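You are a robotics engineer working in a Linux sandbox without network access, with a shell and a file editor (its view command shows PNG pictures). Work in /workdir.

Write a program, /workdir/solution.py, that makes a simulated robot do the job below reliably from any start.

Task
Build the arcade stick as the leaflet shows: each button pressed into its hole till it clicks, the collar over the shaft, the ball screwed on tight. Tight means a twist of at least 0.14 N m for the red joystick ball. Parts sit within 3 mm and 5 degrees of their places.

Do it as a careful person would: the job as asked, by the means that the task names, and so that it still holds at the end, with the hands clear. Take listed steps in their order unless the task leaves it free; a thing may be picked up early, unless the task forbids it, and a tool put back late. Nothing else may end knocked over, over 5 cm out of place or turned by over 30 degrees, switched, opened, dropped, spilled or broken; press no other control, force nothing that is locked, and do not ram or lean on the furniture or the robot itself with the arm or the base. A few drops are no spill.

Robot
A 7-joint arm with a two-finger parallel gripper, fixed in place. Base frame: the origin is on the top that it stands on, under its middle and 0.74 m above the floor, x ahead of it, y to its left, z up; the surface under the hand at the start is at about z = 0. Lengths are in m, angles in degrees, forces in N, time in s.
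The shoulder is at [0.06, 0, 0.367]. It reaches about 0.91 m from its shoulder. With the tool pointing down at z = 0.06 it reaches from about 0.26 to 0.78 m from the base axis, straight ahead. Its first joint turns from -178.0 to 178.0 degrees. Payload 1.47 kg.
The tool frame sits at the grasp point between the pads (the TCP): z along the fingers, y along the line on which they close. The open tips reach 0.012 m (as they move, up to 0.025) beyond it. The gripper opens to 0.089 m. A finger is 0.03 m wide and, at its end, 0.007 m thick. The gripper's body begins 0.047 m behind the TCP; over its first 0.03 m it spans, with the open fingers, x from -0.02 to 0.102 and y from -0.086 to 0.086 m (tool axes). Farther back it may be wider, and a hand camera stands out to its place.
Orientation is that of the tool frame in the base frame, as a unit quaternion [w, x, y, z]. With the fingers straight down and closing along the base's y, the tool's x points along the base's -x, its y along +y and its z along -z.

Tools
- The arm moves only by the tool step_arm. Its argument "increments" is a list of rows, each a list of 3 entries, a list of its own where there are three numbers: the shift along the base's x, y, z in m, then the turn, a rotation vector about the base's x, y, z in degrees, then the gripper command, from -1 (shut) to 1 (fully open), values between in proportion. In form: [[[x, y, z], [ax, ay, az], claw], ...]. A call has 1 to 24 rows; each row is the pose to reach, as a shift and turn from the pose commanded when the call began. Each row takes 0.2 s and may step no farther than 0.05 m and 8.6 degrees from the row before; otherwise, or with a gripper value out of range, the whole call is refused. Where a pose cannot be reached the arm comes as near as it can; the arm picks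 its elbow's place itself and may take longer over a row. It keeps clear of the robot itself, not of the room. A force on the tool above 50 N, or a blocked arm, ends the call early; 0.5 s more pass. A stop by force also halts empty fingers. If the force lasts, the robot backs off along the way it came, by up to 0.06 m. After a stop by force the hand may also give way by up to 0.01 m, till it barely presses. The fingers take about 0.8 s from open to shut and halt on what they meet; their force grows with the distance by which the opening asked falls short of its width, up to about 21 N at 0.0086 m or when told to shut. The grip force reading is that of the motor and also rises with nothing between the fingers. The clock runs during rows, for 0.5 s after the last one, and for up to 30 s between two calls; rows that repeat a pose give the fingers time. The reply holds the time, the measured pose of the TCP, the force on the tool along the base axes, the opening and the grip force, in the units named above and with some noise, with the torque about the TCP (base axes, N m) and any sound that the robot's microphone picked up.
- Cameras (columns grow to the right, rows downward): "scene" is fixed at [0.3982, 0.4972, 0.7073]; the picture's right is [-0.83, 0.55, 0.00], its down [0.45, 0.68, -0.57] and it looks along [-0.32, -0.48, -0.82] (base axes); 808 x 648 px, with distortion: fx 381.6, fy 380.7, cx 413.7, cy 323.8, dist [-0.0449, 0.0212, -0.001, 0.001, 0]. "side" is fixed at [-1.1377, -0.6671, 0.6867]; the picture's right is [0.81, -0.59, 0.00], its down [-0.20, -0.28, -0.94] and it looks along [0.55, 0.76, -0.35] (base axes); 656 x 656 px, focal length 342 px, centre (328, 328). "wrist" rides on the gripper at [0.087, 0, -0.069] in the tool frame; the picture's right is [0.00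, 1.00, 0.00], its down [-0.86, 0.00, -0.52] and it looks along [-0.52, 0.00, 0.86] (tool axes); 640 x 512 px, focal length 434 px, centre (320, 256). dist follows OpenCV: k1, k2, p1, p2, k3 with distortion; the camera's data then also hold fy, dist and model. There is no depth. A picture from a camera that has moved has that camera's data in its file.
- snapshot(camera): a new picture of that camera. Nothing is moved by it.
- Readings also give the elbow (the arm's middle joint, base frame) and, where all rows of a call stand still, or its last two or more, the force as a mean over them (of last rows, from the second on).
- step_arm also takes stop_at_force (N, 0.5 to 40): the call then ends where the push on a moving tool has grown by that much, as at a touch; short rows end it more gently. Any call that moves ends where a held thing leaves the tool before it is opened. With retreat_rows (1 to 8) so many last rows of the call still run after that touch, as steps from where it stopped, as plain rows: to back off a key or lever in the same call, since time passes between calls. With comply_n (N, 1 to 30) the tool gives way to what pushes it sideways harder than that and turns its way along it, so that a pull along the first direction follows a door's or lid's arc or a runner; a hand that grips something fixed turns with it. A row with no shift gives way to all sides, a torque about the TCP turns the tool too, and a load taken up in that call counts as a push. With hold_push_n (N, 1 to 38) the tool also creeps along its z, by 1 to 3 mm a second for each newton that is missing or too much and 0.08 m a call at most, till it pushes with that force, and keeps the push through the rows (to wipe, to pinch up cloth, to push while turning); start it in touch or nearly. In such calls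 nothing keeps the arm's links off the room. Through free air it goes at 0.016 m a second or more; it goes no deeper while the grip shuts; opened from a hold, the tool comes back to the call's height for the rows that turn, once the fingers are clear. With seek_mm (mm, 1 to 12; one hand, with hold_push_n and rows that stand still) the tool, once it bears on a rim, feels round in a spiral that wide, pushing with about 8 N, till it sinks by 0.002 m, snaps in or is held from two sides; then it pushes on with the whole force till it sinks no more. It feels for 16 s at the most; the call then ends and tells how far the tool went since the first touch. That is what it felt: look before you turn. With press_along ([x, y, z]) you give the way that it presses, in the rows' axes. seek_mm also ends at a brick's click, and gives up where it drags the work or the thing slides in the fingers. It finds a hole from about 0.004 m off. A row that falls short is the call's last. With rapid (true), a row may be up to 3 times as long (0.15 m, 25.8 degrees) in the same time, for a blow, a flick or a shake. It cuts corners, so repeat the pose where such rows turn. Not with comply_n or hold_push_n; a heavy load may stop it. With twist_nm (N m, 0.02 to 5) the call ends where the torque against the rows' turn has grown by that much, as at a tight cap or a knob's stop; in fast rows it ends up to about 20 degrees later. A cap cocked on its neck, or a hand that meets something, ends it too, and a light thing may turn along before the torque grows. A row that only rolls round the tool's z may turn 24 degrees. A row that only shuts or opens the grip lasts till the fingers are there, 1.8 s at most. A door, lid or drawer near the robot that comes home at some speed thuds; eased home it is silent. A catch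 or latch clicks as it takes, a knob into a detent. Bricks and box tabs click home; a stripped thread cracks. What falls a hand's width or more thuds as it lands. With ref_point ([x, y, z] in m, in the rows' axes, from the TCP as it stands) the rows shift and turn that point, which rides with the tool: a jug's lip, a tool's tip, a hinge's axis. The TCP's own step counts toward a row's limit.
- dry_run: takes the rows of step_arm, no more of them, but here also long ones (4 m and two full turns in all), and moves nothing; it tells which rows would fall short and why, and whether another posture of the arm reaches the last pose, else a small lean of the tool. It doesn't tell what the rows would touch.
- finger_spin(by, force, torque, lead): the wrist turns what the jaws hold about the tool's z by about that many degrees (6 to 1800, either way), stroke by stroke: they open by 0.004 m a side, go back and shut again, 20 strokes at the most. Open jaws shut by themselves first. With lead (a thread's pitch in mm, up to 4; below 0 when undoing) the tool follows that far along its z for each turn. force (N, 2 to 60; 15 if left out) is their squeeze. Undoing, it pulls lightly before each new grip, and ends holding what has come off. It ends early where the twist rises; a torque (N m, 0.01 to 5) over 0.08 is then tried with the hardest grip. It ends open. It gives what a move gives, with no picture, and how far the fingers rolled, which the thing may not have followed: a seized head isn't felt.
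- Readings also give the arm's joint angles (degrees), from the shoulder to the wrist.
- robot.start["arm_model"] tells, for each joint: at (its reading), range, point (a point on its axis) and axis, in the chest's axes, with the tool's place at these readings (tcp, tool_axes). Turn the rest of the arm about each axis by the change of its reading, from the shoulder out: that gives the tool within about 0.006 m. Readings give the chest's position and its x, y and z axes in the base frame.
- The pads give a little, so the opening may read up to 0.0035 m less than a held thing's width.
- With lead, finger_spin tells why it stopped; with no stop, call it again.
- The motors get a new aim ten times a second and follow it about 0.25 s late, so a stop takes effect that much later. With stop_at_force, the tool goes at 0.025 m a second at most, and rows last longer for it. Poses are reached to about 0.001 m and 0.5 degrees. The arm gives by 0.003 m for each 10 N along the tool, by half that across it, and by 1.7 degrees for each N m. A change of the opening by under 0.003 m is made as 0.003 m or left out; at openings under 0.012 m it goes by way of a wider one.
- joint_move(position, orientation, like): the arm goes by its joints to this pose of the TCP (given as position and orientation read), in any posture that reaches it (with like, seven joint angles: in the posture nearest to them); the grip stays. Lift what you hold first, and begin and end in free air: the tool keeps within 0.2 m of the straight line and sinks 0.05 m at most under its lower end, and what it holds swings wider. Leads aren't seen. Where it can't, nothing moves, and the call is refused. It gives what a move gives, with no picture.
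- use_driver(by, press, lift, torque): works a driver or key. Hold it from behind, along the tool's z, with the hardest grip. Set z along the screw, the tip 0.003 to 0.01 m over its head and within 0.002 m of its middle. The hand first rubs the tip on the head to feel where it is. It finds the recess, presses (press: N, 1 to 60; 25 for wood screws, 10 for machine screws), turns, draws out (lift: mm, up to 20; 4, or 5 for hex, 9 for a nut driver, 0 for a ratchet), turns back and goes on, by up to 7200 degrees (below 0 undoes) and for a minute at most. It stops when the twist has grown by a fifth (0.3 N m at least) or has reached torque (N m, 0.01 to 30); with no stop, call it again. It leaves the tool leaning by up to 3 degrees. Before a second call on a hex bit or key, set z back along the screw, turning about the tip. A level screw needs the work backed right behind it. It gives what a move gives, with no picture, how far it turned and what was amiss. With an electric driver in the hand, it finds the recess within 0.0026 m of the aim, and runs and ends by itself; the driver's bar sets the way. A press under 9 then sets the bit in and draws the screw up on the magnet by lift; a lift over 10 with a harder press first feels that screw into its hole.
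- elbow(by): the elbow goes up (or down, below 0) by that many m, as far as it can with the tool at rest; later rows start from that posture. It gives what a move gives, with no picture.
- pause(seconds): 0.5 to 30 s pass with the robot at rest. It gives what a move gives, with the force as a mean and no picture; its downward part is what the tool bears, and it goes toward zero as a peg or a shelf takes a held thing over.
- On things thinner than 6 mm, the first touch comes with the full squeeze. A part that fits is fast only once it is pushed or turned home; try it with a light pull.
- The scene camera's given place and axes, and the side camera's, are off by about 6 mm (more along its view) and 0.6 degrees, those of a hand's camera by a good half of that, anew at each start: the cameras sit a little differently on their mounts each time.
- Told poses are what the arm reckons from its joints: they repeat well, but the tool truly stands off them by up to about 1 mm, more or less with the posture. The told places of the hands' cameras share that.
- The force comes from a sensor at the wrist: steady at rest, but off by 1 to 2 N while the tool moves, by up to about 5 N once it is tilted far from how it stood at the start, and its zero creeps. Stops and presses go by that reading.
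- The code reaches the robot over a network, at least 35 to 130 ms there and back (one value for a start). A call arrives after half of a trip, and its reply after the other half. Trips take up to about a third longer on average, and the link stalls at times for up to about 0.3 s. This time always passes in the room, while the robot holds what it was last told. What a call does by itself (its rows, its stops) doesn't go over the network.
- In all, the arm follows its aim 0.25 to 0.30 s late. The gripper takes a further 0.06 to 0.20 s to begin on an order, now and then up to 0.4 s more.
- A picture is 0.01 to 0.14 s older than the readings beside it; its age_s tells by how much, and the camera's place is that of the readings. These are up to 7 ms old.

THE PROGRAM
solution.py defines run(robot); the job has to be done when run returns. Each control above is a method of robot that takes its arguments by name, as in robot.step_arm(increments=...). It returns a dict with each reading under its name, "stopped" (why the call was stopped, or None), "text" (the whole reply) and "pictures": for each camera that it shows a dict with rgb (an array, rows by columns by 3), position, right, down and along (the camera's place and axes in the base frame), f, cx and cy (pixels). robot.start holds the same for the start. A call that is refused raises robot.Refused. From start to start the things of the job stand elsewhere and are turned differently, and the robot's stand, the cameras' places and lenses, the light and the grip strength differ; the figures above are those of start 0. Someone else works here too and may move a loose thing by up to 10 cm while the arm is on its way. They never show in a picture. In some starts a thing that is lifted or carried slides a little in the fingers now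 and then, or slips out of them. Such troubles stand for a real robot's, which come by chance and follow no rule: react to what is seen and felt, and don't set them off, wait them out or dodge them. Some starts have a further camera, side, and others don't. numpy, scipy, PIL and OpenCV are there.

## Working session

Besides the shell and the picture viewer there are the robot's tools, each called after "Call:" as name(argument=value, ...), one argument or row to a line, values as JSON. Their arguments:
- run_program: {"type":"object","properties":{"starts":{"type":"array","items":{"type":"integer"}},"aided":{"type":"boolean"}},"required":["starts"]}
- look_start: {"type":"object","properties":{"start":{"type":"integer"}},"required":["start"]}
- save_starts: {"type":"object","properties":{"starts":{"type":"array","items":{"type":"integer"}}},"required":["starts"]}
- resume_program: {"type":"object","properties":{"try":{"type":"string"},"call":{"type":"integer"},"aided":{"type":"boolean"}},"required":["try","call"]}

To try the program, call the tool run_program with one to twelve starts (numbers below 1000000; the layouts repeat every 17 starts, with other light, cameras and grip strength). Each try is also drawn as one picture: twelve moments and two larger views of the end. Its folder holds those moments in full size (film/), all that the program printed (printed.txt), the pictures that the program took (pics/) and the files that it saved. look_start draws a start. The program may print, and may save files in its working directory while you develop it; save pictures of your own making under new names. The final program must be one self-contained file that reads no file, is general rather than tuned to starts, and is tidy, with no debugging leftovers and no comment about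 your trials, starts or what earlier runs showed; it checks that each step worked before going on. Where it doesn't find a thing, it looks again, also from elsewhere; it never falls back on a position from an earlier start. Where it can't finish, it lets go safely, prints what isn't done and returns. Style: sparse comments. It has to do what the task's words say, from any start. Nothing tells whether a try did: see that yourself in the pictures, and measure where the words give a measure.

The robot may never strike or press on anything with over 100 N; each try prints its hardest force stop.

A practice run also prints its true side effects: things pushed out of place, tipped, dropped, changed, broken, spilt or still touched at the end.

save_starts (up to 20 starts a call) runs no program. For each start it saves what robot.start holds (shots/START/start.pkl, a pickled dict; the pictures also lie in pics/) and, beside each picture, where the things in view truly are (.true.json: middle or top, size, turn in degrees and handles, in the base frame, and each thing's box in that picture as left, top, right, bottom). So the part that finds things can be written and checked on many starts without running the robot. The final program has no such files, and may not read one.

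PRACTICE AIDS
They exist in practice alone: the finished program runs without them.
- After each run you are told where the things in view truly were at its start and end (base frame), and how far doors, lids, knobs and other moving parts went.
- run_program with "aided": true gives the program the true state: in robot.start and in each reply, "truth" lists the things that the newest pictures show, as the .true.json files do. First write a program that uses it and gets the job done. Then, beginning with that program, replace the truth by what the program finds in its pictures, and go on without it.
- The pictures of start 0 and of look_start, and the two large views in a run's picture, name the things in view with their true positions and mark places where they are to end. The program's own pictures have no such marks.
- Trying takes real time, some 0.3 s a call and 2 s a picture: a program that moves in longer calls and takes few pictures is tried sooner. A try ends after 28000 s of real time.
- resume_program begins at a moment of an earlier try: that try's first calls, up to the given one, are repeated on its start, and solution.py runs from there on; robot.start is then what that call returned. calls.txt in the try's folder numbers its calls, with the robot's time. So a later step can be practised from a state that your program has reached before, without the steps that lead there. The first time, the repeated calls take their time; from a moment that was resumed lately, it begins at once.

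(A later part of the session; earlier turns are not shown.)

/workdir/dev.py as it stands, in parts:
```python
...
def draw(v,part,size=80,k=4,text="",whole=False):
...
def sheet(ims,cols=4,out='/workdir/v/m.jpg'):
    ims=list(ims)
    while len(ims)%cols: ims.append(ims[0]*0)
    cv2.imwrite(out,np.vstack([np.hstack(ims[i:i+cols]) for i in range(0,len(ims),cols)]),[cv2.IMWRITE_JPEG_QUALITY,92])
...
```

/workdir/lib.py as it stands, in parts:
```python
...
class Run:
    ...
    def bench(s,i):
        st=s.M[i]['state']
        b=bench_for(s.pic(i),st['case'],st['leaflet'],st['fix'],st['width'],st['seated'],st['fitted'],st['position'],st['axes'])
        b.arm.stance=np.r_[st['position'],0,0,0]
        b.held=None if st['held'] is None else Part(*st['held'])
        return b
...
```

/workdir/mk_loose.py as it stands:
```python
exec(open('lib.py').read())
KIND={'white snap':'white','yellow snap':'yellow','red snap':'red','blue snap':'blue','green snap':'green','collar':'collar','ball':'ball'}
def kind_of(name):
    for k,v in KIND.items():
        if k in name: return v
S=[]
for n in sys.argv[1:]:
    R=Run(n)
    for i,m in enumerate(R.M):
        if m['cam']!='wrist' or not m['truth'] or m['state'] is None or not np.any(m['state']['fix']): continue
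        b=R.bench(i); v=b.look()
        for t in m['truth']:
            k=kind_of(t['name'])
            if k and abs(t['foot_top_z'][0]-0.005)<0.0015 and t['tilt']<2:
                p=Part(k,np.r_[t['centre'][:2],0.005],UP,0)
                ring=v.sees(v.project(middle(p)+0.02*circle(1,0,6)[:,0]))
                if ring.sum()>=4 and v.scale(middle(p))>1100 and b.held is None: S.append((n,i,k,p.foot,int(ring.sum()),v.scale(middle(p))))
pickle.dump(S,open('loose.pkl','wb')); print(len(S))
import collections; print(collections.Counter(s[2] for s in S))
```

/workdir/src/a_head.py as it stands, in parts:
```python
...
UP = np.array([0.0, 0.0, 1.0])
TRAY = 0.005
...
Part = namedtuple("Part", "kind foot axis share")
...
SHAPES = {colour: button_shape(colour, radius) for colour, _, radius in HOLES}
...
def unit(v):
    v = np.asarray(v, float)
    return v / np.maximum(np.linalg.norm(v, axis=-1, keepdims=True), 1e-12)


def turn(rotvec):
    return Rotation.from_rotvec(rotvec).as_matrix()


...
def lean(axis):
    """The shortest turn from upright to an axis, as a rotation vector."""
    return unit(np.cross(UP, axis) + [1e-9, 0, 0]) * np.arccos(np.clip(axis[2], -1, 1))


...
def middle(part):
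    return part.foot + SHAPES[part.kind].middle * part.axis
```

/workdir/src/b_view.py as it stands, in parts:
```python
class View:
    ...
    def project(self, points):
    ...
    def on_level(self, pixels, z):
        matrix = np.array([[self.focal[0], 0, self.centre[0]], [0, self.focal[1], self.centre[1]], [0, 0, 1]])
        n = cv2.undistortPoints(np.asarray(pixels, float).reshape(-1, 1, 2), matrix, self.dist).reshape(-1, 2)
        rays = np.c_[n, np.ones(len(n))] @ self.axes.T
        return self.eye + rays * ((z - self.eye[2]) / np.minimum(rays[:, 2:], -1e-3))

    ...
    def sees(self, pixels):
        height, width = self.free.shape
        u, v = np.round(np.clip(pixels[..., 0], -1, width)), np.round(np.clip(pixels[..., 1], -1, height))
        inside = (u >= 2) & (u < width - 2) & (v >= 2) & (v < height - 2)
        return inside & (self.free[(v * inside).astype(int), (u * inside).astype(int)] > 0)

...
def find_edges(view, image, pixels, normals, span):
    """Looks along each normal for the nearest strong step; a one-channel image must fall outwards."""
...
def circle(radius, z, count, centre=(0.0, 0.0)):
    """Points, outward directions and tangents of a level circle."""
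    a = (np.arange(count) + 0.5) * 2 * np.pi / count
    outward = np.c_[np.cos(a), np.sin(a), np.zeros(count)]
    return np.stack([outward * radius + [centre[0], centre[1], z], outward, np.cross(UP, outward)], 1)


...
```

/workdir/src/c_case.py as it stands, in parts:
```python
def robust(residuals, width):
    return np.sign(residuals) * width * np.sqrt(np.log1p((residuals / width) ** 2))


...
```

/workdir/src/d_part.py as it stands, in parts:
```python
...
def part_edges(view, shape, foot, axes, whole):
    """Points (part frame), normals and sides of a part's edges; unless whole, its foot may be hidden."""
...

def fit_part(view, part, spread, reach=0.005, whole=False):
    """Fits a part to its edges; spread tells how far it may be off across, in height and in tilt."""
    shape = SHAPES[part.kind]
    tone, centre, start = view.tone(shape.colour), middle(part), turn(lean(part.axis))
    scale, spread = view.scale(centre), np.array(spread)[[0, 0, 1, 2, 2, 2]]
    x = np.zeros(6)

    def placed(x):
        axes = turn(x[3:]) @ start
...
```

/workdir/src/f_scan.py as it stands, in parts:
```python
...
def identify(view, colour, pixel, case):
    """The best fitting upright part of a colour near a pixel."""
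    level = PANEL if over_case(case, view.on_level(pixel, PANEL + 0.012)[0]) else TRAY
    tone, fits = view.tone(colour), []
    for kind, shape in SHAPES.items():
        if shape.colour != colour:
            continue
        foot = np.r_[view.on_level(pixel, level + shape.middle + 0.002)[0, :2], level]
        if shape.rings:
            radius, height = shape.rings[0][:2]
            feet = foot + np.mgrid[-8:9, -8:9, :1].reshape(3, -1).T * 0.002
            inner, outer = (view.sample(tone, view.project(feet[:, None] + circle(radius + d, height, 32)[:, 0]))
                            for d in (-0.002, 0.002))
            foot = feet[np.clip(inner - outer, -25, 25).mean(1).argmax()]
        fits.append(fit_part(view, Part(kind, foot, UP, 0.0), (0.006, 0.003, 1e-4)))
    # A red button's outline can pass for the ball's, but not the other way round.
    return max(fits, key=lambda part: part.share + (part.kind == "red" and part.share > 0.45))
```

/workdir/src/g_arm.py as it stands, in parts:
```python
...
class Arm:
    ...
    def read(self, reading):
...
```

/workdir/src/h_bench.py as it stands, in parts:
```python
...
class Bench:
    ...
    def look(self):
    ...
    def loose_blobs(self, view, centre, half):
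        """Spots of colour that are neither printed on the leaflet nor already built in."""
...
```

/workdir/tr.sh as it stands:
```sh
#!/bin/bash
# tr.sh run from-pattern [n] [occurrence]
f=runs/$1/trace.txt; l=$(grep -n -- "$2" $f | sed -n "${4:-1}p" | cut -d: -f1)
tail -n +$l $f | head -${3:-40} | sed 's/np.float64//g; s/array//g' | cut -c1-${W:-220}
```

View /workdir/v/m.jpg

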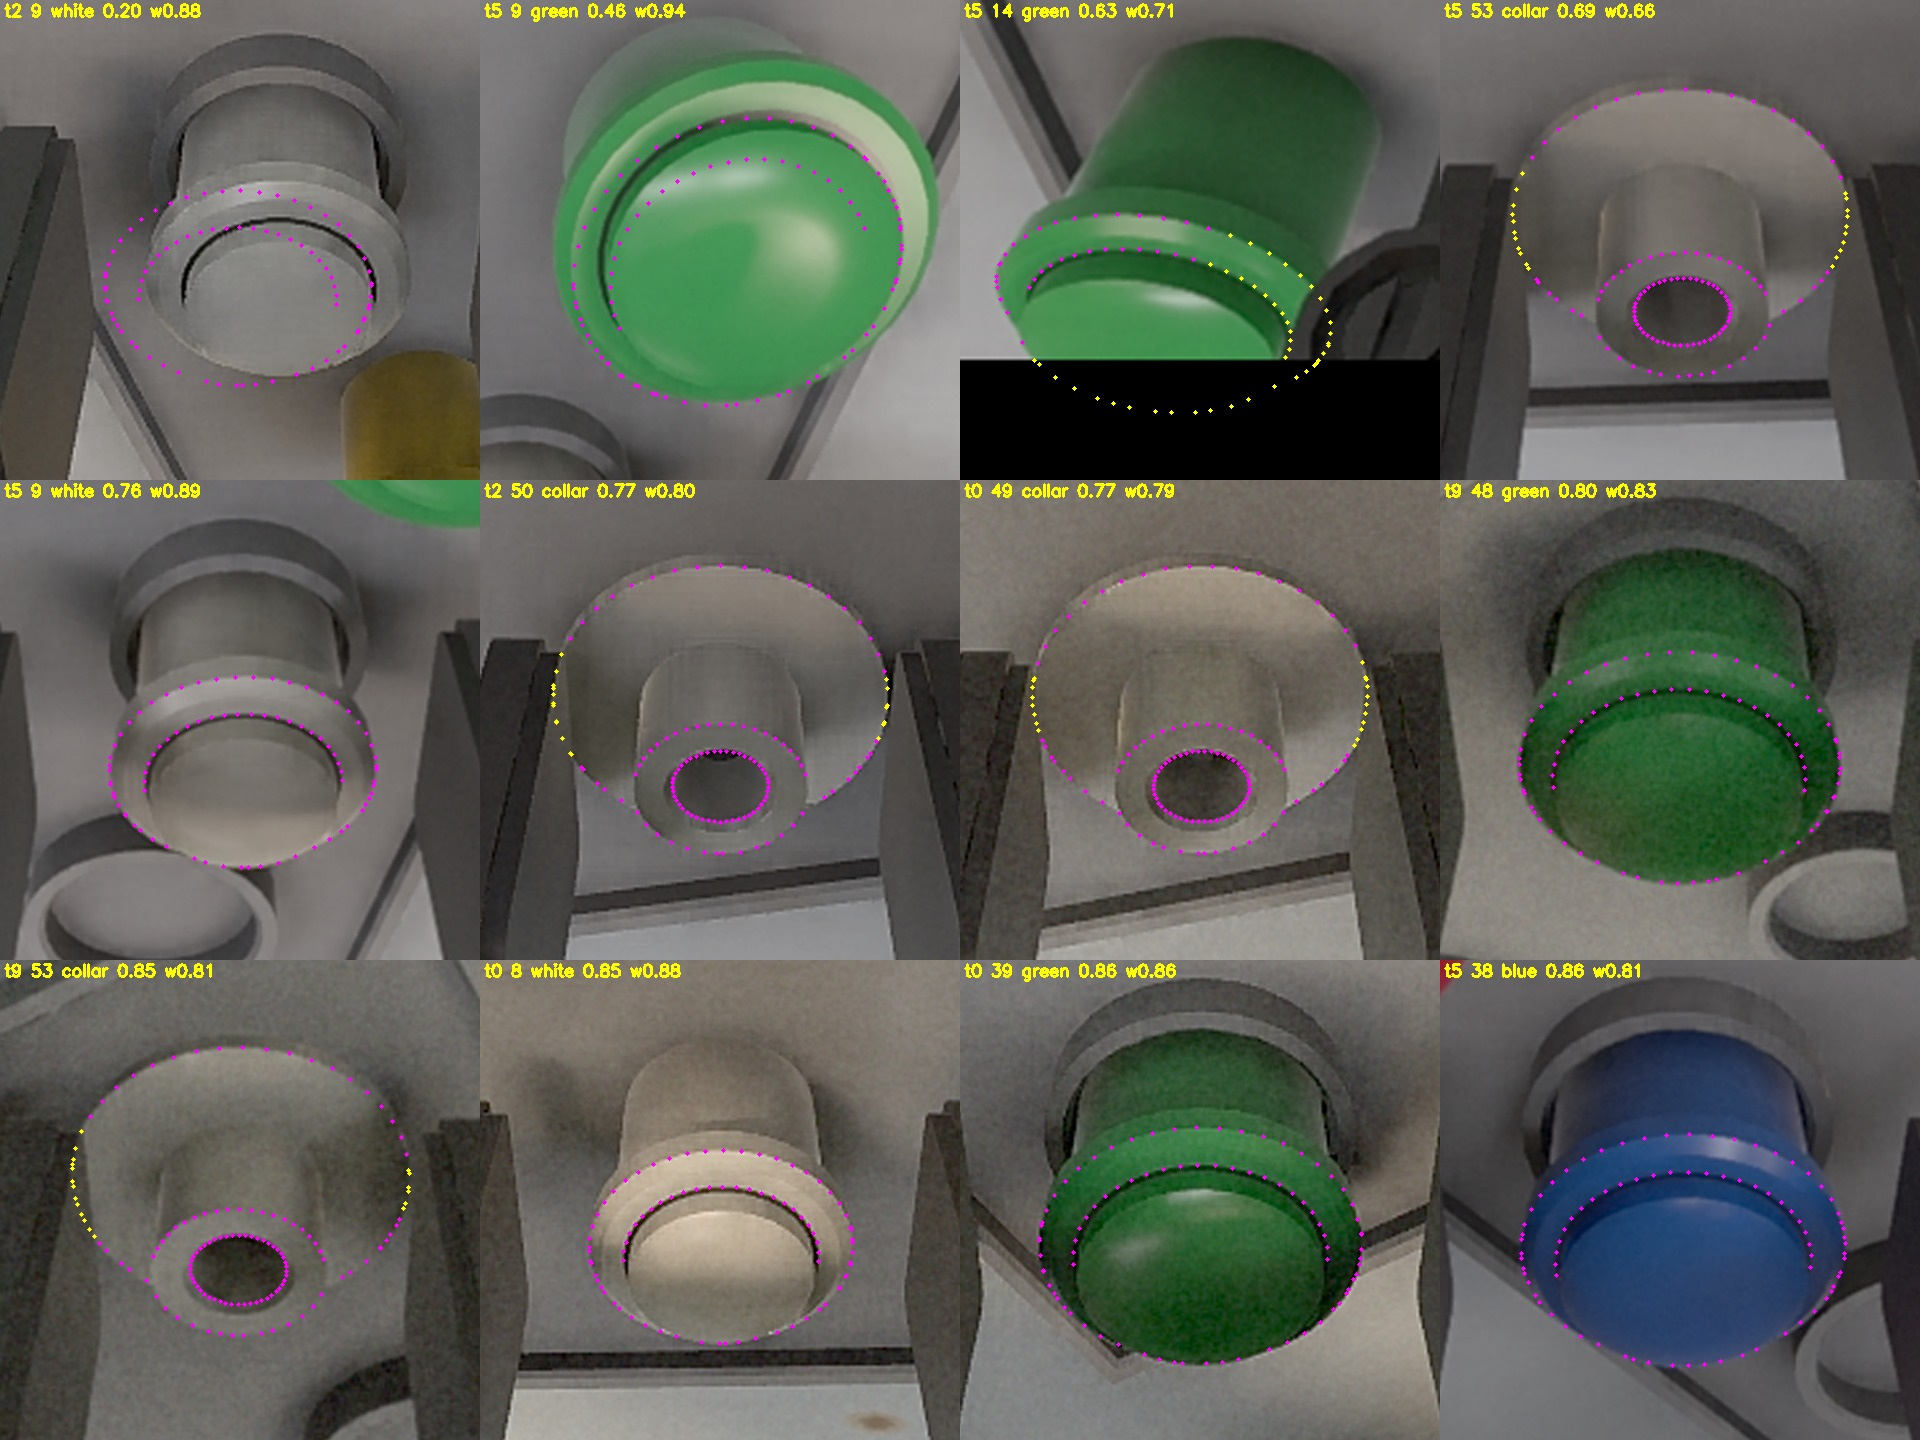

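```bash
cd /workdir; for s in 9 2 0 5; do echo == $s; grep -A3 '>> lower_onto' runs/010_start$s/trace.txt | grep -E "stop_at_force|seek" | sed -E 's/J \[[^]]*\]//' | cut -c1-230; done
```

```text
== 9
38 step_ 4 {'stop_at_force': 5} t=53.9 [409.7 128.2  86.6] F [-0.1  0.  -0.3] Tz 0.01 w=27.5  stopped in row 4: the force on the tool changed by as much as was asked; the commanded pos 
39 step_ 2 {'hold_push_n': 6, 'seek_mm': 3, 'press_along': [0, 0, -1]} t=61.0 [408.3 127.3  74.7] F [-1.3 -0.8  1.2] Tz 0.0 w=27.5  stopped in row 2: it sank and bears again, or is held from two sides; the commanded pose i ['the t
60 step_ 5 {'stop_at_force': 5} t=86.4 [409.8 171.7  83.1] F [0.2 0.  0.3] Tz 0.01 w=27.5   
81 step_ 5 {'stop_at_force': 5} t=114.1 [305.5 218.3  84.3] F [-0.3  1.1  0.6] Tz 0.01 w=33.7   
115 step_ 5 {'stop_at_force': 5} t=161.1 [358.  173.4  83.2] F [-2.2  1.1  0.6] Tz -0.01 w=33.7   
138 step_ 4 {'stop_at_force': 5} t=197.0 [310.1 130.9  83.2] F [ 0.  -0.1  0.4] Tz 0.0 w=33.7   
161 step_ 5 {'stop_at_force': 5} t=232.9 [349.3 217.6  86.2] F [-0.1 -0.2  0.4] Tz -0.01 w=33.7  stopped in row 5: the force on the tool changed by as much as was asked; the commanded pos 
162 step_ 2 {'hold_push_n': 6, 'seek_mm': 3, 'press_along': [0, 0, -1]} t=251.1 [345.3 215.1  73.9] F [-1.4  2.5  7.4] Tz 0.09 w=33.7   ['the tool went since the first touch: [-0.0038, -0.0024, 0.0]']
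186 step_ 5 {'stop_at_force': 5} t=285.9 [308.7 173.7  83.7] F [0.  0.2 0.3] Tz 0.0 w=33.2   
208 step_ 5 {'stop_at_force': 5} t=311.7 [348.4 127.6  84. ] F [ 0.  -0.1  0.3] Tz 0.01 w=33.7   
232 step_ 13 {'stop_at_force': 5} t=346.2 [344.1 313.3 107.1] F [ 0.5 -0.6  0.8] Tz 0.01 w=18.0  stopped in row 6: the force on the tool changed by as much as was asked; the commanded pos 
233 step_ 2 {'hold_push_n': 6, 'seek_mm': 3, 'press_along': [0, 0, -1]} t=350.5 [345.1 312.3  81.6] F [-0.3  0.   1.4] Tz 0.01 w=18.0  stopped in row 2: it sank and bears again, or is held from two sides; the commanded pose i ['th
== 2
38 step_ 5 {'stop_at_force': 5} t=60.4 [ 296.8 -106.9   84.3] F [-0.5 -0.1  0.4] Tz 0.0 w=27.6   
60 step_ 4 {'stop_at_force': 5} t=86.8 [306.9 -64.5  83.9] F [-0.7 -0.2 -0.2] Tz 0.0 w=27.2   
82 step_ 4 {'stop_at_force': 5} t=116.7 [216.4   1.   82.5] F [-0.5 -0.1  0.2] Tz 0.0 w=33.6   
107 step_ 5 {'stop_at_force': 5} t=149.0 [256.9 -53.6  84.2] F [-0.4  0.3  0. ] Tz 0.0 w=33.6   
129 step_ 5 {'stop_at_force': 5} t=178.1 [203.5 -85.8  86.2] F [-0.5  0.   0. ] Tz 0.0 w=33.6  stopped in row 4: the force on the tool changed by as much as was asked; the commanded pos 
130 step_ 2 {'hold_push_n': 6, 'seek_mm': 3, 'press_along': [0, 0, -1]} t=195.7 [194.6 -82.7  78.1] F [ 1.  -2.3 -0.8] Tz 0.01 w=33.6   ['the tool went since the first touch: [-0.0088, 0.0033, 0.0022]']
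151 step_ 4 {'stop_at_force': 5} t=223.6 [252.4  -6.5  84.2] F [-0.4  0.1  0.2] Tz 0.0 w=33.6   
171 step_ 4 {'stop_at_force': 5} t=248.2 [209.4 -42.2  84.1] F [-0.5 -0.2  0. ] Tz -0.01 w=33.6   
193 step_ 4 {'stop_at_force': 5} t=279.2 [237.  -94.4  82.8] F [-0.6 -0.2  0.2] Tz 0.0 w=33.2   
213 step_ 13 {'stop_at_force': 5} t=304.5 [273.4  88.1 106.5] F [-0.5  0.   0.1] Tz 0.0 w=17.6  stopped in row 6: the force on the tool changed by as much as was asked; the commanded pos 
214 step_ 2 {'hold_push_n': 6, 'seek_mm': 3, 'press_along': [0, 0, -1]} t=309.5 [272.4  88.4  81.7] F [-0.5 -0.4  0.4] Tz 0.0 w=17.6  stopped in row 2: it sank and bears again, or is held from two sides; the commanded pose i ['the
276 step_ 13 {'stop_at_force': 5} t=383.4 [270.7  85.4  86.5] F [-0.8 -0.4  0.7] Tz 0.0 w=18.0  stopped in row 13: the force on the tool changed by as much as was asked; the commanded po 
298 step_ 13 {'stop_at_force': 5} t=404.2 [271.5  87.7 110. ] F [0.  0.  0.1] Tz 0.0 w=17.6  stopped in row 5: the force on the tool changed by as much as was asked; the commanded pos 
299 step_ 2 {'hold_push_n': 6, 'seek_mm': 3, 'press_along': [0, 0, -1]} t=417.4 [271.3  86.   84.5] F [-1.1  0.2  0.1] Tz 0.0 w=17.6  stopped in row 2: it sank and bears again, or is held from two sides; the commanded pose i ['the
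== 0
36 step_ 5 {'stop_at_force': 5} t=53.3 [ 300.6 -139.9   83.1] F [ 0.2  0.3 -0.2] Tz 0.0 w=27.5   
58 step_ 4 {'stop_at_force': 5} t=78.7 [ 330.5 -107.3   83.5] F [ 0.  -0.1  0.1] Tz 0.0 w=27.5   
83 step_ 4 {'stop_at_force': 5} t=108.9 [282.1  -2.8  83.7] F [-0.1  0.3  0.1] Tz -0.01 w=33.2   
103 step_ 5 {'stop_at_force': 5} t=135.2 [292.1 -72.6  83.5] F [ 0.  -0.1 -0.5] Tz -0.01 w=33.7   
124 step_ 5 {'stop_at_force': 5} t=162.6 [228.6 -73.3  83.2] F [ 0.  -0.3  0.1] Tz -0.01 w=33.7   
145 step_ 4 {'stop_at_force': 5} t=189.2 [314.8 -33.   84.2] F [-0.4  2.1 -0.2] Tz -0.01 w=33.2   
184 step_ 5 {'stop_at_force': 5} t=239.0 [260.2 -42.   83.1] F [-0.1 -0.1 -0.6] Tz 0.0 w=33.2   
206 step_ 4 {'stop_at_force': 5} t=266.0 [ 260.9 -102.9   86.5] F [ 0.2  0.4 -0.4] Tz 0.0 w=33.2  stopped in row 4: the force on the tool changed by as much as was asked; the commanded pos 
207 step_ 2 {'hold_push_n': 6, 'seek_mm': 3, 'press_along': [0, 0, -1]} t=284.4 [ 258.8 -102.1   73.8] F [-2.1 -1.5  6.7] Tz -0.04 w=33.2   ['the tool went since the first touch: [-0.002, 0.0009, 0.0]']
228 step_ 13 {'stop_at_force': 5} t=312.8 [376.4  41.7 106.4] F [-0.5  0.7  0.2] Tz 0.0 w=17.2  stopped in row 6: the force on the tool changed by as much as was asked; the commanded pos 
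229 step_ 2 {'hold_push_n': 6, 'seek_mm': 3, 'press_along': [0, 0, -1]} t=317.7 [375.2  42.   81.3] F [ 0.1 -0.1  0.3] Tz 0.01 w=17.2  stopped in row 2: it sank and bears again, or is held from two sides; the commanded pose i ['th
== 5
37 step_ 5 {'stop_at_force': 5} t=49.4 [ 239.5 -259.1   83.1] F [-0.1 -0.3 -0.1] Tz 0.0 w=27.2   
60 step_ 5 {'stop_at_force': 5} t=85.5 [ 268.3 -224.9   82.9] F [ 0.2  0.1 -0.6] Tz -0.01 w=27.6   
82 step_ 5 {'stop_at_force': 5} t=114.8 [ 211.7 -124.8   81.7] F [ 0.  -0.3 -0.4] Tz 0.0 w=33.6   
107 step_ 4 {'stop_at_force': 5} t=146.6 [ 227.5 -192.4   83.6] F [-0.2 -0.5 -0.5] Tz 0.0 w=33.6   
137 step_ 4 {'stop_at_force': 5} t=186.3 [ 163.  -199.    90.9] F [-0.2 -0.3 -0.3] Tz 0.01 w=33.3   
158 step_ 5 {'stop_at_force': 5} t=213.9 [ 246.5 -151.2   82.5] F [ 0.4 -0.2  0.3] Tz 0.02 w=33.6   
180 step_ 5 {'stop_at_force': 5} t=242.4 [ 192.4 -165.8   82.6] F [-0.1 -0.3 -0.2] Tz 0.01 w=33.6   
202 step_ 5 {'stop_at_force': 5} t=270.6 [ 198.4 -226.4   83.3] F [ 0.2 -0.1 -0.1] Tz 0.0 w=33.6   
229 step_ 13 {'stop_at_force': 5} t=304.2 [302.6 -74.2 112.6] F [-0.3  0.4 -0.3] Tz 0.01 w=18.1  stopped in row 3: the force on the tool changed by as much as was asked; the commanded pos 
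230 step_ 2 {'hold_push_n': 6, 'seek_mm': 3, 'press_along': [0, 0, -1]} t=310.4 [301.3 -72.9  95.7] F [ 0.8 -0.3  0. ] Tz 0.0 w=18.1  stopped in row 2: it sank and bears again, or is held from two sides; the commanded pose i ['the
```

```bash
cd /workdir; W=200 ./tr.sh 010_start0 '>> start_thread' 75 1 | sed -E 's/J \[[^]]*\]//'
```

```text
>> start_thread
>> hover (-0.085, -0.012) 0.083 1.5707963267948966
>> approach 0.12699993398666531
248 step_ 14  t=341.7 [375.6  40.8 126.5] F [ 0.1  0.  -0.5] Tz 0.0 w=34.0   
      stance [375.4  41.6 116. ] [70.  -0.1 -0.1] r=0.318 best cost 0.00 room 0.159
249 snap wrist #56
>> see_held
      fit_part ball [376.2  41.9  94.6] [ 0.2 -0.2] 0.90 (0.001, 0.0005, 0.0001)
      held [ 2.  -0.  32.3] [-0.1 -0.1]
      fit_case (1, ([325.9, -28.6]), (226.83), None, 0.78)
250 step_ 4  t=343.4 [375.2  40.9 119.4] F [ 0.   0.2 -0.5] Tz 0.0 w=34.0   
251 snap wrist #57
>> see_held
      fit_part ball [375.8  42.   87.5] [ 0.2 -0.2] 0.90 (0.001, 0.0005, 0.0001)
      held [ 2.1 -0.2 32.1] [-0.1 -0.1]
      fit_case (1, ([325.9, -28.6]), (226.85), None, 0.77)
252 step_ 2  t=344.7 [374.5  40.1 118.5] F [ 0.4 -0.3 -0.1] Tz 0.0 w=34.0   
253 step_ 10 {'stop_at_force': 3} t=346.4 [374.   41.1 114.8] F [-0.6  0.8  0. ] Tz 0.01 w=34.0  stopped in row 5: the force on the tool changed by as much as was asked; t
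254 step_ 14  t=349.8 [373.3  42.5 115. ] F [ 2.3 -1.7 -0.9] Tz 0.0 w=34.0   
255 step_ 11 {'stop_at_force': 3} t=350.8 [373.3  42.4 115. ] F [ 0.3 -0.4  0.2] Tz -0.01 w=34.0  stopped in row 2: the force on the tool changed by as much as was asked; th
256 step_ 1  t=352.0 [372.3  42.9 114.8] F [ 0.3  0.4 -0.1] Tz 0.0 w=43.5   
257 snap wrist #58
>> seen_at ball (-0.085, -0.012)
      fit_case (1, ([324.8, -28.9]), (227.05), None, 0.78)
      fit_part ball [375.   41.4  82.2] [-0. -0.] 0.75 (0.0005, 0.003, 0.0001)
      fit_part ball [375.   41.4  82.3] [-0. -0.] 0.75 (0.0005, 0.003, 0.0001)
>> tighten Part(kind='ball', foot=([0.4, 0. , 0.1]), axis=([-0.,  0.,  1.]), share=0.75)
>> approach 0.15
259 step_ 4  t=353.9 [374.   41.2 149.4] F [-0.1  0.   0.1] Tz -0.01 w=50.3   
      stance [373.9  41.5 115.2] [-20.   0.   0.] r=0.317 best cost 0.00 room 0.144
260 step_ 2  t=354.9 [374.1  42.3 115.9] F [0.5 0.1 0. ] Tz 0.0 w=50.3   
261 finge 0 {'by': 1080, 'force': 20, 'torque': 0.2, 'lead': 1.15} t=418.3 [373.9  41.7 112.4] F [ 0.2 -0.1  0.1] Tz 0.0 w=50.3   ['fingers rolled: 1030.0', 'strokes: 7']
262 finge 0 {'by': 1080, 'force': 20, 'torque': 0.2, 'lead': 1.15} t=480.8 [373.9  42.1 110.8] F [ 0.8  0.1 -0.2] Tz -0.01 w=50.3   ['fingers rolled: 900.0', 'strokes: 6']
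263 finge 0 {'by': 1080, 'force': 20, 'torque': 0.2, 'lead': 1.15} t=505.1 [373.7  42.3 110.5] F [ 0.5 -0.2  0.2] Tz -0.01 w=50.0  the twist at the wrist rose to the torque 
>> twist
264 step_ 1  t=506.8 [373.7  42.3 110.5] F [ 0.2 -0.2  0.6] Tz 0.0 w=34.3   
265 step_ 24 {'twist_nm': 0.16} t=507.9 [373.7  42.3 110.5] F [-0.2  0.   0.4] Tz -0.15 w=34.3  stopped in row 3: the torque grew by the amount asked; the commanded pose is 
266 step_ 1  t=509.1 [373.7  42.3 110.5] F [ 0.  -0.1  0.3] Tz -0.01 w=50.0   
267 snap wrist #59
>> seen_at ball (-0.085, -0.012)
      fit_case (1, ([325. , -28.4]), (227.25), None, 0.57)
      fit_part ball [374.5  41.5  76.2] [-0. -0.] 0.63 (0.0005, 0.003, 0.0001)
!! tighten the ball isn't tight
>> recover
268 step_ 3  t=510.7 [373.4  42.2 130.2] F [ 0.6 -0.1  0. ] Tz -0.01 w=50.0   
>> approach 0.17
270 step_ 5  t=512.4 [374.5  42.5 170.3] F [0.4 0.1 0.2] Tz -0.01 w=50.0   
      stance [373.9  42.2 170. ] [-45.   0.   0.] r=0.317 best cost 0.16 room 0.164
271 snap wrist #60
>> seen_at ball (-0.085, -0.012)
      fit_case (1, ([325. , -28.6]), (227.18), None, 0.65)
      fit_part ball [374.   41.9  75.3] [0. 0.] 0.87 (0.0005, 0.003, 0.0001)
      fit_part ball [374.1  41.9  75.4] [0. 0.] 0.87 (0.0005, 0.003, 0.0001)
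>> tighten Part(kind='ball', foot=([0.4, 0. , 0.1]), axis=([ 0., -0.,  1.]), share=0.8666666666666667)
>> approach 0.15
273 step_ 2  t=514.0 [373.9  42.8 150.1] F [ 0.4  0.2 -0.2] Tz 0.0 w=50.0   
      stance [373.9  41.9 108.3] [-40.   0.   0.] r=0.317 best cost 0.00 room 0.137
274 step_ 3  t=515.2 [373.6  41.7 107.5] F [0.3 0.  0. ] Tz 0.0 w=50.0   
275 finge 0 {'by': 1080, 'force': 20, 'torque': 0.2, 'lead': 1.15} t=527.4 [374.1  42.3 107.8] F [-0.1  0.1  0. ] Tz 0.0 w=50.8  the twist at the wrist rose to the torque as
>> twist
276 step_ 1  t=528.6 [374.2  42.3 107.8] F [-0.2 -0.1  0.7] Tz 0.0 w=34.3   
277 step_ 24 {'twist_nm': 0.16} t=529.6 [374.2  42.3 107.8] F [ 0.1 -0.4  0.6] Tz -0.12 w=34.3  stopped in row 3: the torque grew by the amount asked; the commanded pose is 
278 step_ 1  t=530.9 [374.2  42.3 107.8] F [ 0.3 -0.4  0.4] Tz 0.0 w=50.0   
279 snap wrist #61
>> seen_at ball (-0.085, -0.012)
      fit_case (1, ([324.8, -28.6]), (227.18), None, 0.65)
      fit_part ball [374.5  41.5  76.3] [0. 0.] 0.63 (0.0005, 0.003, 0.0001)
!! tighten the ball isn't tight
>> recover
280 step_ 3  t=532.4 [373.9  42.3 127.8] F [-0.1 -0.3 -0.2] Tz -0.01 w=50.0   
>> approach 0.17
282 step_ 4  t=534.0 [373.2  42.5 169.6] F [ 0.3  0.2 -0.1] Tz 0.0 w=50.0   
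      stance [373.7  41.9 170. ] [-45.   0.   0.] r=0.317 best cost 0.16 room 0.163
283 snap wrist #62
>> seen_at ball (-0.085, -0.012)
```

```bash
cd /workdir; python3 - <<'EOF'
p='src/d_part.py'; s=open(p).read()
old=s[s.index("def fit_part"):]
new='''def fit_part(view, part, spread, reach, whole=False):
    """Fits a part to its edges; spread tells how far it may be off ahead, sideways, in height and in tilt."""
    shape = SHAPES[part.kind]
    tone, centre, start = view.tone(shape.colour), middle(part), turn(lean(part.axis))
    scale, spread = view.scale(centre), np.array(spread)[[0, 1, 2, 3, 3, 3]] + 1e-5
    sideways = unit(view.axes[:, 0] * [1, 1, 0])
    frame = np.array([np.cross(UP, sideways), sideways, UP])
    x = np.zeros(6)

    def placed(x):
        axes = turn(x[3:]) @ start
        return centre + x[:3] @ frame - shape.middle * axes[:, 2], axes

    def misses(x):
        foot, axes = placed(x)
        return np.sum((view.project(foot + points @ axes.T) - targets) * normals, 1)

    for span in np.geomspace(max(reach * scale, 3), 2, 4):
        foot, axes = placed(x)
        points, normals, sides = part_edges(view, shape, foot, axes, whole)
        pixels = view.project(foot + points @ axes.T)
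        targets, strength, seen = find_edges(view, view.rgb if whole and span < 4 else tone, pixels, normals, span)
        inner = sides < 0
        if inner.any():
            targets[inner], strength[inner], _ = find_edges(view, view.grey, pixels[inner], normals[inner], max(span, 3))
        good = seen & (strength > 5)
        if good.sum() < 12:
            return part._replace(share=0.0)
        weight = good * np.sqrt(np.minimum(strength / np.median(strength[good]), 1)) * np.where(inner, 0.5, 1)
        x = least_squares(lambda x: np.r_[weight * robust(misses(x), span / 3), 0.7 * x / spread],
                          x, x_scale=spread, max_nfev=6).x
    met = good & (abs(misses(x)) < np.where(inner, max(0.0008 * scale, 1.2), 1.2))
    foot, axes = placed(x)
    return Part(part.kind, foot, axes[:, 2], float(met.sum() / max(seen.sum(), 0.6 * len(seen))))


def best_fit(view, guesses, spread, reach, whole=False):
    """The best of the fits from several guesses, the likeliest of which comes first."""
    best = None
    for guess in guesses:
        part = fit_part(view, guess, spread, reach, whole)
        if best is None or part.share > best.share + 0.03:
            best = part
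        if best.share > 0.88:
            break
    return best


def around(part, distance):
    return [part, *(part._replace(foot=part.foot + shift) for shift in circle(distance, 0, 6)[:, 0])]
'''
s=s.replace(old,new); open(p,'w').write(s)
EOF
cat > t_held3.py <<'EOF'
exec(open('lib.py').read())
for n in ['010_start9','010_start2','010_start0','010_start5']:
    R=Run(n); print(n)
    for i in range(2,len(R.M)-2):
        a,b,c=[R.M[j]['state'] for j in (i,i+1,i+2)]
        if not(a and a['held'] is None and b['held'] is not None and c['held'] is not None) or R.M[i+2]['cam']!='wrist': continue
        kind=b['held'][0]
        B=R.bench(i); v=B.look(); arm=B.arm
        guess=Part(kind,np.r_[(arm.position+arm.axes@b['held'][1])[:2],TRAY],UP,0)
        free=best_fit(v,around(guess,0.002),(0.004,0.004,0.002,0),0.003)
        g=best_fit(v,around(guess,0.002),(0.004,0.004,0,0),0.003)
        # shift made between the look and the grip
        gr=(g.foot-arm.position)@arm.axes
        ref=Part(kind,np.array(b['held'][1]),UP@arm.axes,1)
        out=f'  {i} {kind:6s} grasp old {ref.foot*1000} new {gr*1000} ({g.share:.2f}; free dz {1000*(free.foot[2]-TRAY):.1f})'
        for j in (i+1,i+2):
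            B=R.bench(j); v=B.look(); arm=B.arm
            was=ref._replace(foot=arm.position+arm.axes@ref.foot,axis=arm.axes@ref.axis)
            s=best_fit(v,[was._replace(foot=was.foot-d*UP) for d in (0,0.002,0.004,0.006)],(0.0002,0.001,0.003,0.003),0.002,True)
            f=fit_part(v,s,(0.003,0.001,0.003,0.003),0.001,True)
            old=R.M[j+1]['state']['held']
            out+=f'\n        slid {(s.foot-arm.position)@arm.axes*1000} {s.share:.2f} free {(f.foot-arm.position)@arm.axes*1000} {f.share:.2f} old {None if old is None else np.array(old[1])*1000}'
        print(out)
EOF
python3 t_held3.py 2>&1 | cut -c1-150
```

```text
010_start9
  9 white  grasp old [ 0.07  0.   39.77] new [-0.    0.83 39.77] (0.86; free dz 0.8)
        slid [ 0.06 -0.06 39.69] 0.99 free [ 0.06 -0.09 39.7 ] 0.99 old [ 0.03 -0.21 39.72]
        slid [ 0.28 -0.11 39.59] 0.88 free [ 0.68 -0.1  39.2 ] 0.88 old None
  14 yellow grasp old [ 0.19 -0.   39.93] new [ 0.17 -0.21 39.93] (0.95; free dz -0.0)
        slid [ 0.21  0.13 39.74] 0.99 free [ 0.25  0.13 39.7 ] 0.99 old [ 0.19  0.14 39.74]
        slid [ 0.31  0.14 39.37] 1.00 free [ 0.48  0.14 39.18] 1.00 old None
  19 red    grasp old [-0.   -0.   39.17] new [-0.01 -0.75 39.17] (0.98; free dz -0.0)
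        slid [-0.39  0.37 40.12] 0.96 free [-0.79  0.37 40.46] 0.96 old [-0.63  0.34 40.25]
        slid [-0.    0.13 40.32] 0.97 free [-0.01  0.13 40.33] 0.97 old None
  28 red    grasp old [-0.62  0.   39.97] new [ 0.09  0.05 39.97] (0.92; free dz -0.0)
        slid [-0.32  0.2  40.19] 0.96 free [-0.08  0.21 39.96] 0.97 old [-0.14  0.21 39.97]
        slid [-0.18  0.17 39.72] 0.96 free [ 0.21  0.17 39.35] 0.94 old None
  33 blue   grasp old [-0.11  0.   39.97] new [-0.07  0.24 39.98] (0.93; free dz -0.3)
        slid [-0.28  0.13 39.88] 0.90 free [-0.49  0.1  40.07] 0.87 old [-0.48  0.08 40.02]
        slid [-0.01  0.19 39.37] 0.91 free [ 0.15  0.19 39.21] 0.91 old None
  38 blue   grasp old [ 0.95 -0.   39.21] new [ 0.85 -0.32 39.21] (0.96; free dz 0.2)
        slid [ 0.78  0.24 39.23] 0.91 free [ 0.6   0.23 39.39] 0.91 old [ 0.6   0.21 39.35]
        slid [ 0.7   0.19 39.39] 0.94 free [ 0.48  0.2  39.62] 0.93 old None
  43 green  grasp old [ 0.07 -0.   39.5 ] new [ 0.88  0.69 39.55] (0.93; free dz -0.1)
        slid [-0.03 -0.03 39.57] 1.00 free [-0.16 -0.03 39.7 ] 1.00 old [-0.13 -0.04 39.61]
        slid [-0.06  0.06 39.82] 0.85 free [-0.28  0.09 40.06] 0.85 old None
  48 green  grasp old [-0.07  0.   39.5 ] new [ 1.24  0.64 39.85] (0.76; free dz -0.4)
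        slid [-0.24  0.14 39.53] 0.93 free [-0.42  0.15 39.67] 0.93 old [-0.54  0.15 39.65]
        slid [-0.35  0.5  40.16] 0.83 free [-0.3   0.47 39.97] 0.79 old None
  53 collar grasp old [-0.06  0.   33.  ] new [ 0.22 -1.17 33.13] (0.84; free dz -0.4)
        slid [-0.39  0.06 32.44] 0.97 free [-0.72  0.05 32.79] 0.97 old [ 0.96  0.07 31.22]
        slid [-0.37  0.12 32.62] 1.00 free [-0.65  0.12 32.93] 1.00 old None
  59 ball   grasp old [ 0.1 -0.  33.5] new [ 0.74 -0.2  33.5 ] (0.83; free dz -0.7)
        slid [ 0.19  0.18 33.94] 1.00 free [ 0.33  0.19 33.83] 1.00 old [ 1.19  0.19 32.49]
        slid [ 0.37  0.3  33.64] 0.98 free [ 0.72  0.3  33.37] 0.98 old [ 1.63  0.32 31.98]
010_start2
  9 white  grasp old [ 0.32 -0.   39.73] new [ 0.25 -0.13 39.73] (0.79; free dz 0.6)
        slid [ 0.39  0.45 39.75] 0.99 free [ 0.48  0.47 39.66] 0.99 old [ 0.42  0.55 39.67]
        slid [ 0.32  0.51 39.93] 0.96 free [ 0.32  0.53 39.93] 0.96 old None
  14 yellow grasp old [ 0.   0.  39.5] new [ 0.79 -0.69 39.8 ] (0.96; free dz -0.1)
        slid [-0.11  0.22 39.74] 0.96 free [-0.28  0.22 39.9 ] 0.96 old [-0.24  0.23 39.83]
        slid [-0.13  0.33 39.76] 0.97 free [-0.24  0.33 39.87] 0.97 old None
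  19 red    grasp old [ 3.23 -0.   39.27] new [ 3.96  1.11 39.86] (0.94; free dz -0.2)
        slid [ 2.98  0.51 38.77] 0.91 free [ 2.85  0.5  38.89] 0.92 old [ 2.71  0.41 38.93]
        slid [ 3.14  0.29 38.92] 1.00 free [ 3.11  0.28 38.94] 1.00 old None
  25 red    grasp old [ 0.05 -0.   39.5 ] new [ 0.88  0.98 38.8 ] (0.98; free dz -0.1)
        slid [ 0.03  0.19 40.14] 0.97 free [ 0.01  0.18 40.14] 0.97 old [ 0.08  0.1  40.18]
        slid [ 0.11  0.07 39.77] 0.91 free [ 0.17  0.07 39.69] 0.91 old None
  30 blue   grasp old [ 3.39 -0.   39.26] new [ 4.74 -0.17 38.72] (0.86; free dz -0.5)
        slid [ 3.43  0.55 39.32] 0.95 free [ 3.46  0.56 39.29] 0.97 old [ 3.37  0.66 39.31]
        slid [ 3.37  0.65 39.27] 1.00 free [ 3.32  0.69 39.32] 0.98 old None
  35 blue   grasp old [ 0.41  0.   39.72] new [ 0.39  0.42 39.72] (0.93; free dz 0.2)
        slid [ 0.42  0.05 39.65] 0.97 free [ 0.44  0.04 39.62] 0.97 old [ 0.38  0.01 39.64]
        slid [ 0.38  0.13 39.78] 0.99 free [ 0.37  0.11 39.79] 0.99 old None
  40 green  grasp old [ 3.53  0.   39.74] new [ 3.52  0.02 39.74] (0.94; free dz -0.1)
        slid [ 3.72  0.31 39.88] 0.93 free [ 3.95  0.32 39.66] 0.94 old [ 3.97  0.32 39.67]
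        slid [ 3.76  0.31 39.96] 1.00 free [ 3.92  0.31 39.79] 0.97 old None
  45 green  grasp old [ 0.24 -0.   39.18] new [ 0.23 -0.96 39.18] (0.92; free dz -0.1)
        slid [ 0.42 -0.31 39.17] 0.95 free [ 0.61 -0.34 38.98] 0.97 old [ 0.47 -0.45 39.07]
        slid [ 0.45 -0.24 38.96] 0.95 free [ 0.61 -0.26 38.79] 0.95 old None
  50 collar grasp old [ 0.11 -0.   33.24] new [ 0.19 -0.71 33.24] (0.74; free dz -0.0)
        slid [ 0.23  0.39 33.23] 0.95 free [ 0.33  0.39 33.1 ] 0.95 old [ 1.68  0.41 31.75]
        slid [ 0.19  0.43 33.12] 0.95 free [ 0.23  0.44 33.07] 0.95 old None
  62 collar grasp old [ 0.12 -0.   33.  ] new [ 4.34  0.53 77.1 ] (0.19; free dz 0.4)
        slid [-0.03  0.28 31.62] 0.67 free [-0.98  0.3  33.05] 0.69 old [-1.17  0.29 34.72]
        slid [-0.09  0.05 32.01] 0.65 free [-1.01  0.07 33.37] 0.72 old None
  68 collar grasp old [ 0.09 -0.   33.  ] new [ 2.99 -0.85 77.1 ] (0.17; free dz -1.1)
        slid [-0.12  0.29 33.48] 0.78 free [-1.96  0.25 36.38] 0.99 old [ 0.12  0.27 34.09]
        slid [-0.1   0.23 33.43] 0.81 free [-1.99  0.19 36.42] 1.00 old None
  73 ball   grasp old [ 0.45 -0.   33.1 ] new [ 0.74 -0.26 33.1 ] (0.95; free dz -0.5)
        slid [ 0.75  0.15 33.08] 0.97 free [ 0.99  0.16 32.86] 1.00 old [ 1.71  0.13 31.62]
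        slid [ 0.81  0.33 33.29] 0.95 free [ 1.18  0.35 32.93] 0.95 old None
010_start0
  8 white  grasp old [-0.03  0.   39.5 ] new [ 0.3   0.17 40.47] (0.85; free dz 0.2)
        slid [ 0.03 -0.21 39.6 ] 0.91 free [ 0.16 -0.21 39.45] 0.90 old [ 0.08 -0.19 39.48]
        slid [-0.03 -0.16 39.57] 0.96 free [-0.05 -0.18 39.59] 0.94 old None
  13 yellow grasp old [-0.07  0.   39.5 ] new [ 0.83  0.71 38.74] (1.00; free dz -0.5)
        slid [-0.2  -0.14 40.01] 0.97 free [-0.37 -0.16 40.18] 0.97 old [-0.24 -0.19 40.04]
        slid [-0.09 -0.26 39.48] 0.99 free [-0.11 -0.28 39.48] 0.99 old None
  19 red    grasp old [ 0.11  0.   39.5 ] new [-1.53  0.32 40.44] (0.98; free dz -0.1)
        slid [ 0.04  0.25 39.46] 1.00 free [-0.    0.24 39.51] 1.00 old [ 0.01  0.2  39.5 ]
        slid [ 0.21 -0.17 39.41] 1.00 free [ 0.27 -0.19 39.35] 1.00 old None
  24 red    grasp old [-1.05 -0.   39.35] new [-1.03  0.01 39.35] (0.95; free dz -0.0)
        slid [-1.17 -0.02 39.79] 1.00 free [-1.25 -0.03 39.87] 1.00 old [-1.21 -0.04 39.8 ]
        slid [-0.98 -0.16 39.35] 0.97 free [-0.93 -0.18 39.29] 0.97 old None
  29 blue   grasp old [-0.39  0.   39.95] new [-0.35  0.54 39.95] (0.92; free dz -0.2)
        slid [-0.47 -0.11 39.44] 0.97 free [-0.54 -0.11 39.5 ] 0.97 old [-0.68 -0.1  39.56]
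        slid [-0.26  0.16 39.36] 1.00 free [-0.09  0.15 39.19] 1.00 old None
  34 blue   grasp old [ 0.2   0.   39.87] new [ 0.23  0.4  39.87] (0.93; free dz -0.2)
        slid [ 0.03 -0.36 39.92] 1.00 free [-0.15 -0.36 40.09] 1.00 old [-0.16 -0.39 40.04]
        slid [ 0.1   0.08 40.23] 0.97 free [ 0.    0.06 40.32] 0.97 old None
  39 green  grasp old [-0.86 -0.   39.75] new [-0.83 -0.06 39.75] (0.84; free dz -0.2)
        slid [-0.75 -0.05 39.87] 0.95 free [-0.63 -0.05 39.73] 0.95 old [-0.68 -0.03 39.77]
        slid [-0.66 -0.06 39.82] 0.99 free [-0.4  -0.06 39.56] 0.93 old None
  44 green  grasp old [-0.24  0.   39.5 ] new [ 0.65 -0.58 39.08] (0.98; free dz -0.0)
        slid [-0.26 -0.04 40.11] 1.00 free [-0.28 -0.04 40.11] 1.00 old [-0.27 -0.09 40.02]
        slid [-0.19 -0.22 39.89] 1.00 free [-0.14 -0.23 39.83] 1.00 old None
  49 collar grasp old [-0.06  0.   33.  ] new [ 1.12  0.04 33.88] (0.74; free dz -0.6)
        slid [-0.06 -0.26 33.11] 0.82 free [-0.05 -0.27 33.08] 0.82 old [ 1.42 -0.24 31.65]
        slid [-0.04 -0.16 33.15] 0.83 free [-0.01 -0.17 33.11] 0.83 old None
  55 ball   grasp old [ 0.05 -0.   33.  ] new [ 0.9  -0.71 33.63] (0.88; free dz -0.7)
        slid [ 0.44  0.02 34.18] 0.93 free [ 1.17  0.05 33.58] 0.88 old [ 1.95 -0.01 32.28]
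        slid [ 0.44 -0.16 34.2 ] 0.90 free [ 1.25 -0.14 33.53] 0.90 old None
010_start5
  9 white  grasp old [ 0.2  0.  39.5] new [-0.95  1.05 39.87] (0.75; free dz 1.3)
        slid [ 0.53 -0.6  39.28] 0.99 free [ 0.93 -0.63 38.9 ] 0.97 old [ 0.82 -0.66 39.15]
        slid [ 0.64 -0.37 39.06] 0.97 free [ 1.33 -0.43 38.48] 0.97 old None
  14 yellow grasp old [ 0.42 -0.   39.33] new [ 0.33 -0.66 39.33] (1.00; free dz 0.5)
        slid [ 0.53 -0.43 38.88] 0.96 free [ 0.71 -0.44 38.71] 0.96 old [ 0.57 -0.39 38.82]
        slid [ 0.64 -0.45 38.86] 0.97 free [ 0.86 -0.44 38.67] 0.97 old None
  19 red    grasp old [-0.23  0.   39.5 ] new [ 0.6   0.67 39.99] (0.96; free dz 0.7)
        slid [-0.06 -0.28 38.2 ] 0.97 free [ 0.08 -0.28 38.03] 0.97 old [-0.19 -0.23 38.29]
        slid [ 0.09 -0.2  38.39] 1.00 free [ 0.31 -0.2  38.2 ] 1.00 old None
  25 red    grasp old [ 0.11  0.   39.5 ] new [-0.88  0.82 38.91] (0.95; free dz 0.5)
        slid [ 0.27 -0.55 40.34] 0.94 free [ 0.41 -0.58 40.22] 0.93 old [ 0.58 -0.59 40.12]
        slid [ 0.52 -0.65 39.8 ] 0.96 free [ 0.96 -0.69 39.44] 0.96 old None
  30 blue   grasp old [-0.53  0.   39.95] new [-0.61  0.52 39.95] (0.95; free dz 0.5)
        slid [-0.36 -0.19 39.1 ] 0.94 free [-0.21 -0.19 38.95] 0.96 old [-0.16 -0.38 38.96]
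        slid [-0.23 -0.29 43.49] 0.80 free [ 0.27 -0.32 43.03] 0.75 old [ 0.52 -0.37 42.86]
  38 blue   grasp old [ 0.   0.  39.5] new [-0.44  1.12 39.6 ] (0.83; free dz 1.0)
        slid [ 0.49 -0.05 39.07] 0.99 free [ 1.06 -0.04 38.47] 0.98 old [ 0.84  0.   38.65]
        slid [ 0.52 -0.29 39.12] 0.99 free [ 0.98 -0.29 38.72] 0.99 old None
  43 green  grasp old [-0.04 -0.   39.5 ] new [-0.35 -0.74 39.82] (0.90; free dz 0.3)
        slid [ 0.12 -0.43 39.17] 0.99 free [ 0.31 -0.44 38.93] 0.99 old [ 0.16 -0.5  38.97]
        slid [ 0.26 -0.06 39.13] 0.99 free [ 0.51 -0.07 38.89] 0.99 old None
  48 green  grasp old [-0.1 -0.  39.5] new [ 1.   -0.79 39.76] (0.89; free dz 0.3)
        slid [-0.13 -0.19 39.39] 0.99 free [-0.16 -0.17 39.41] 1.00 old [-0.26 -0.07 39.4 ]
        slid [ 0.12 -0.2  39.11] 0.96 free [ 0.34 -0.18 38.88] 0.94 old None
  53 collar grasp old [-0.29 -0.   32.94] new [-0.13 -0.16 32.94] (0.69; free dz 0.7)
        slid [ 0.12 -0.1  33.02] 0.95 free [ 0.68 -0.17 32.38] 0.96 old [ 2.14 -0.22 30.96]
        slid [ 0.12 -0.2  32.8 ] 0.96 free [ 0.61 -0.22 32.24] 0.97 old [ 2.72 -0.3  30.31]
  62 ball   grasp old [-0.28 -0.   32.48] new [-0.11 -0.09 32.48] (1.00; free dz 0.1)
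        slid [ 0.22 -0.38 32.48] 0.90 free [ 0.93 -0.41 31.97] 0.97 old [ 1.58 -0.43 30.84]
        slid [ 0.12 -0.61 32.35] 0.97 free [ 0.92 -0.65 31.79] 0.93 old [ 1.89 -0.68 30.41]
```

```bash
cd /workdir; python3 - <<'EOF'
p='src/f_scan.py'; s=open(p).read()
s=s.replace("fit_part(view, Part(kind, foot, UP, 0.0), (0.006, 0.003, 1e-4))","best_fit(view, around(Part(kind, foot, UP, 0.0), 0.003)[:1], (0.006, 0.006, 0.003, 0), 0.005)")
s=s.replace("best_fit(view, around(Part(kind, foot, UP, 0.0), 0.003)[:1], (0.006, 0.006, 0.003, 0), 0.005)","fit_part(view, Part(kind, foot, UP, 0.0), (0.006, 0.006, 0.003, 0), 0.005)")
open(p,'w').write(s)
EOF
cat > t_scan2.py <<'EOF'
exec(open('lib.py').read())
exec(open('mk_loose.py').read().split('S=[]')[0].split('\n',1)[1])
pos=[];neg=[];miss=[]
for n in sys.argv[1:]:
    R=Run(n)
    for i,m in enumerate(R.M):
        if m['cam']!='wrist' or not m['truth'] or m['state'] is None or not np.any(m['state']['fix']) or m['state']['held'] is not None or m['state']['position'][2]<0.11: continue
        b=R.bench(i); v=b.look()
        T=[(kind_of(t['name']),np.array(t['centre']),t) for t in m['truth'] if kind_of(t['name'])]
        got=[]
        for colour,pixel,c in b.loose_blobs(v,b.arm.position,0.3):
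            if v.scale(v.on_level(pixel,0.022)[0])<=1100: continue
            p=identify(v,colour,pixel,b.case)
            hit=[t for t in T if t[0]==p.kind and np.linalg.norm(t[1][:2]-p.foot[:2])<0.006]
            (pos if hit else neg).append((p.share,n,i,p,b,v)) if p.share>0.3 or hit else 0
            got+=[id(h[2]) for h in hit if p.share>0.6]
        for k,c,t in T:
            if id(t) not in got and t['foot_top_z'][0]<0.01 and v.scale(c)>1100 and v.sees(v.project(c+0.02*circle(1,0,6)[:,0])).all(): miss.append((n,i,k))
print(len(pos),np.percentile([p[0] for p in pos],[0,2,5,10,50])); print(len(neg),sorted([round(p[0],2) for p in neg])[::-1][:20]); print(miss)
neg.sort(key=lambda x:-x[0]); pos.sort(key=lambda x:x[0])
sheet([draw(x[5],x[3],text=f'{x[1][-2:]} {x[2]} {x[3].kind} {x[0]:.2f}') for x in neg[:8]+pos[:4]],4)
EOF
time python3 t_scan2.py 010_start9 010_start2 010_start0 010_start5
```

```text
159 [0.69 0.71 0.83 0.87 1.  ]
55 [0.9, 0.76, 0.75, 0.74, 0.73, 0.72, 0.71, 0.71, 0.7, 0.67, 0.67, 0.66, 0.66, 0.65, 0.64, 0.64, 0.62, 0.62, 0.61, 0.61]
[('010_start9', 6, 'ball'), ('010_start9', 26, 'ball'), ('010_start9', 37, 'ball'), ('010_start2', 23, 'ball'), ('010_start2', 34, 'ball'), ('010_start0', 17, 'ball'), ('010_start0', 33, 'ball'), ('010_start0', 54, 'ball'), ('010_start5', 23, 'ball'), ('010_start5', 37, 'ball')]
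real	1m48.513s
user	1m36.322s
sys	0m3.641s
```

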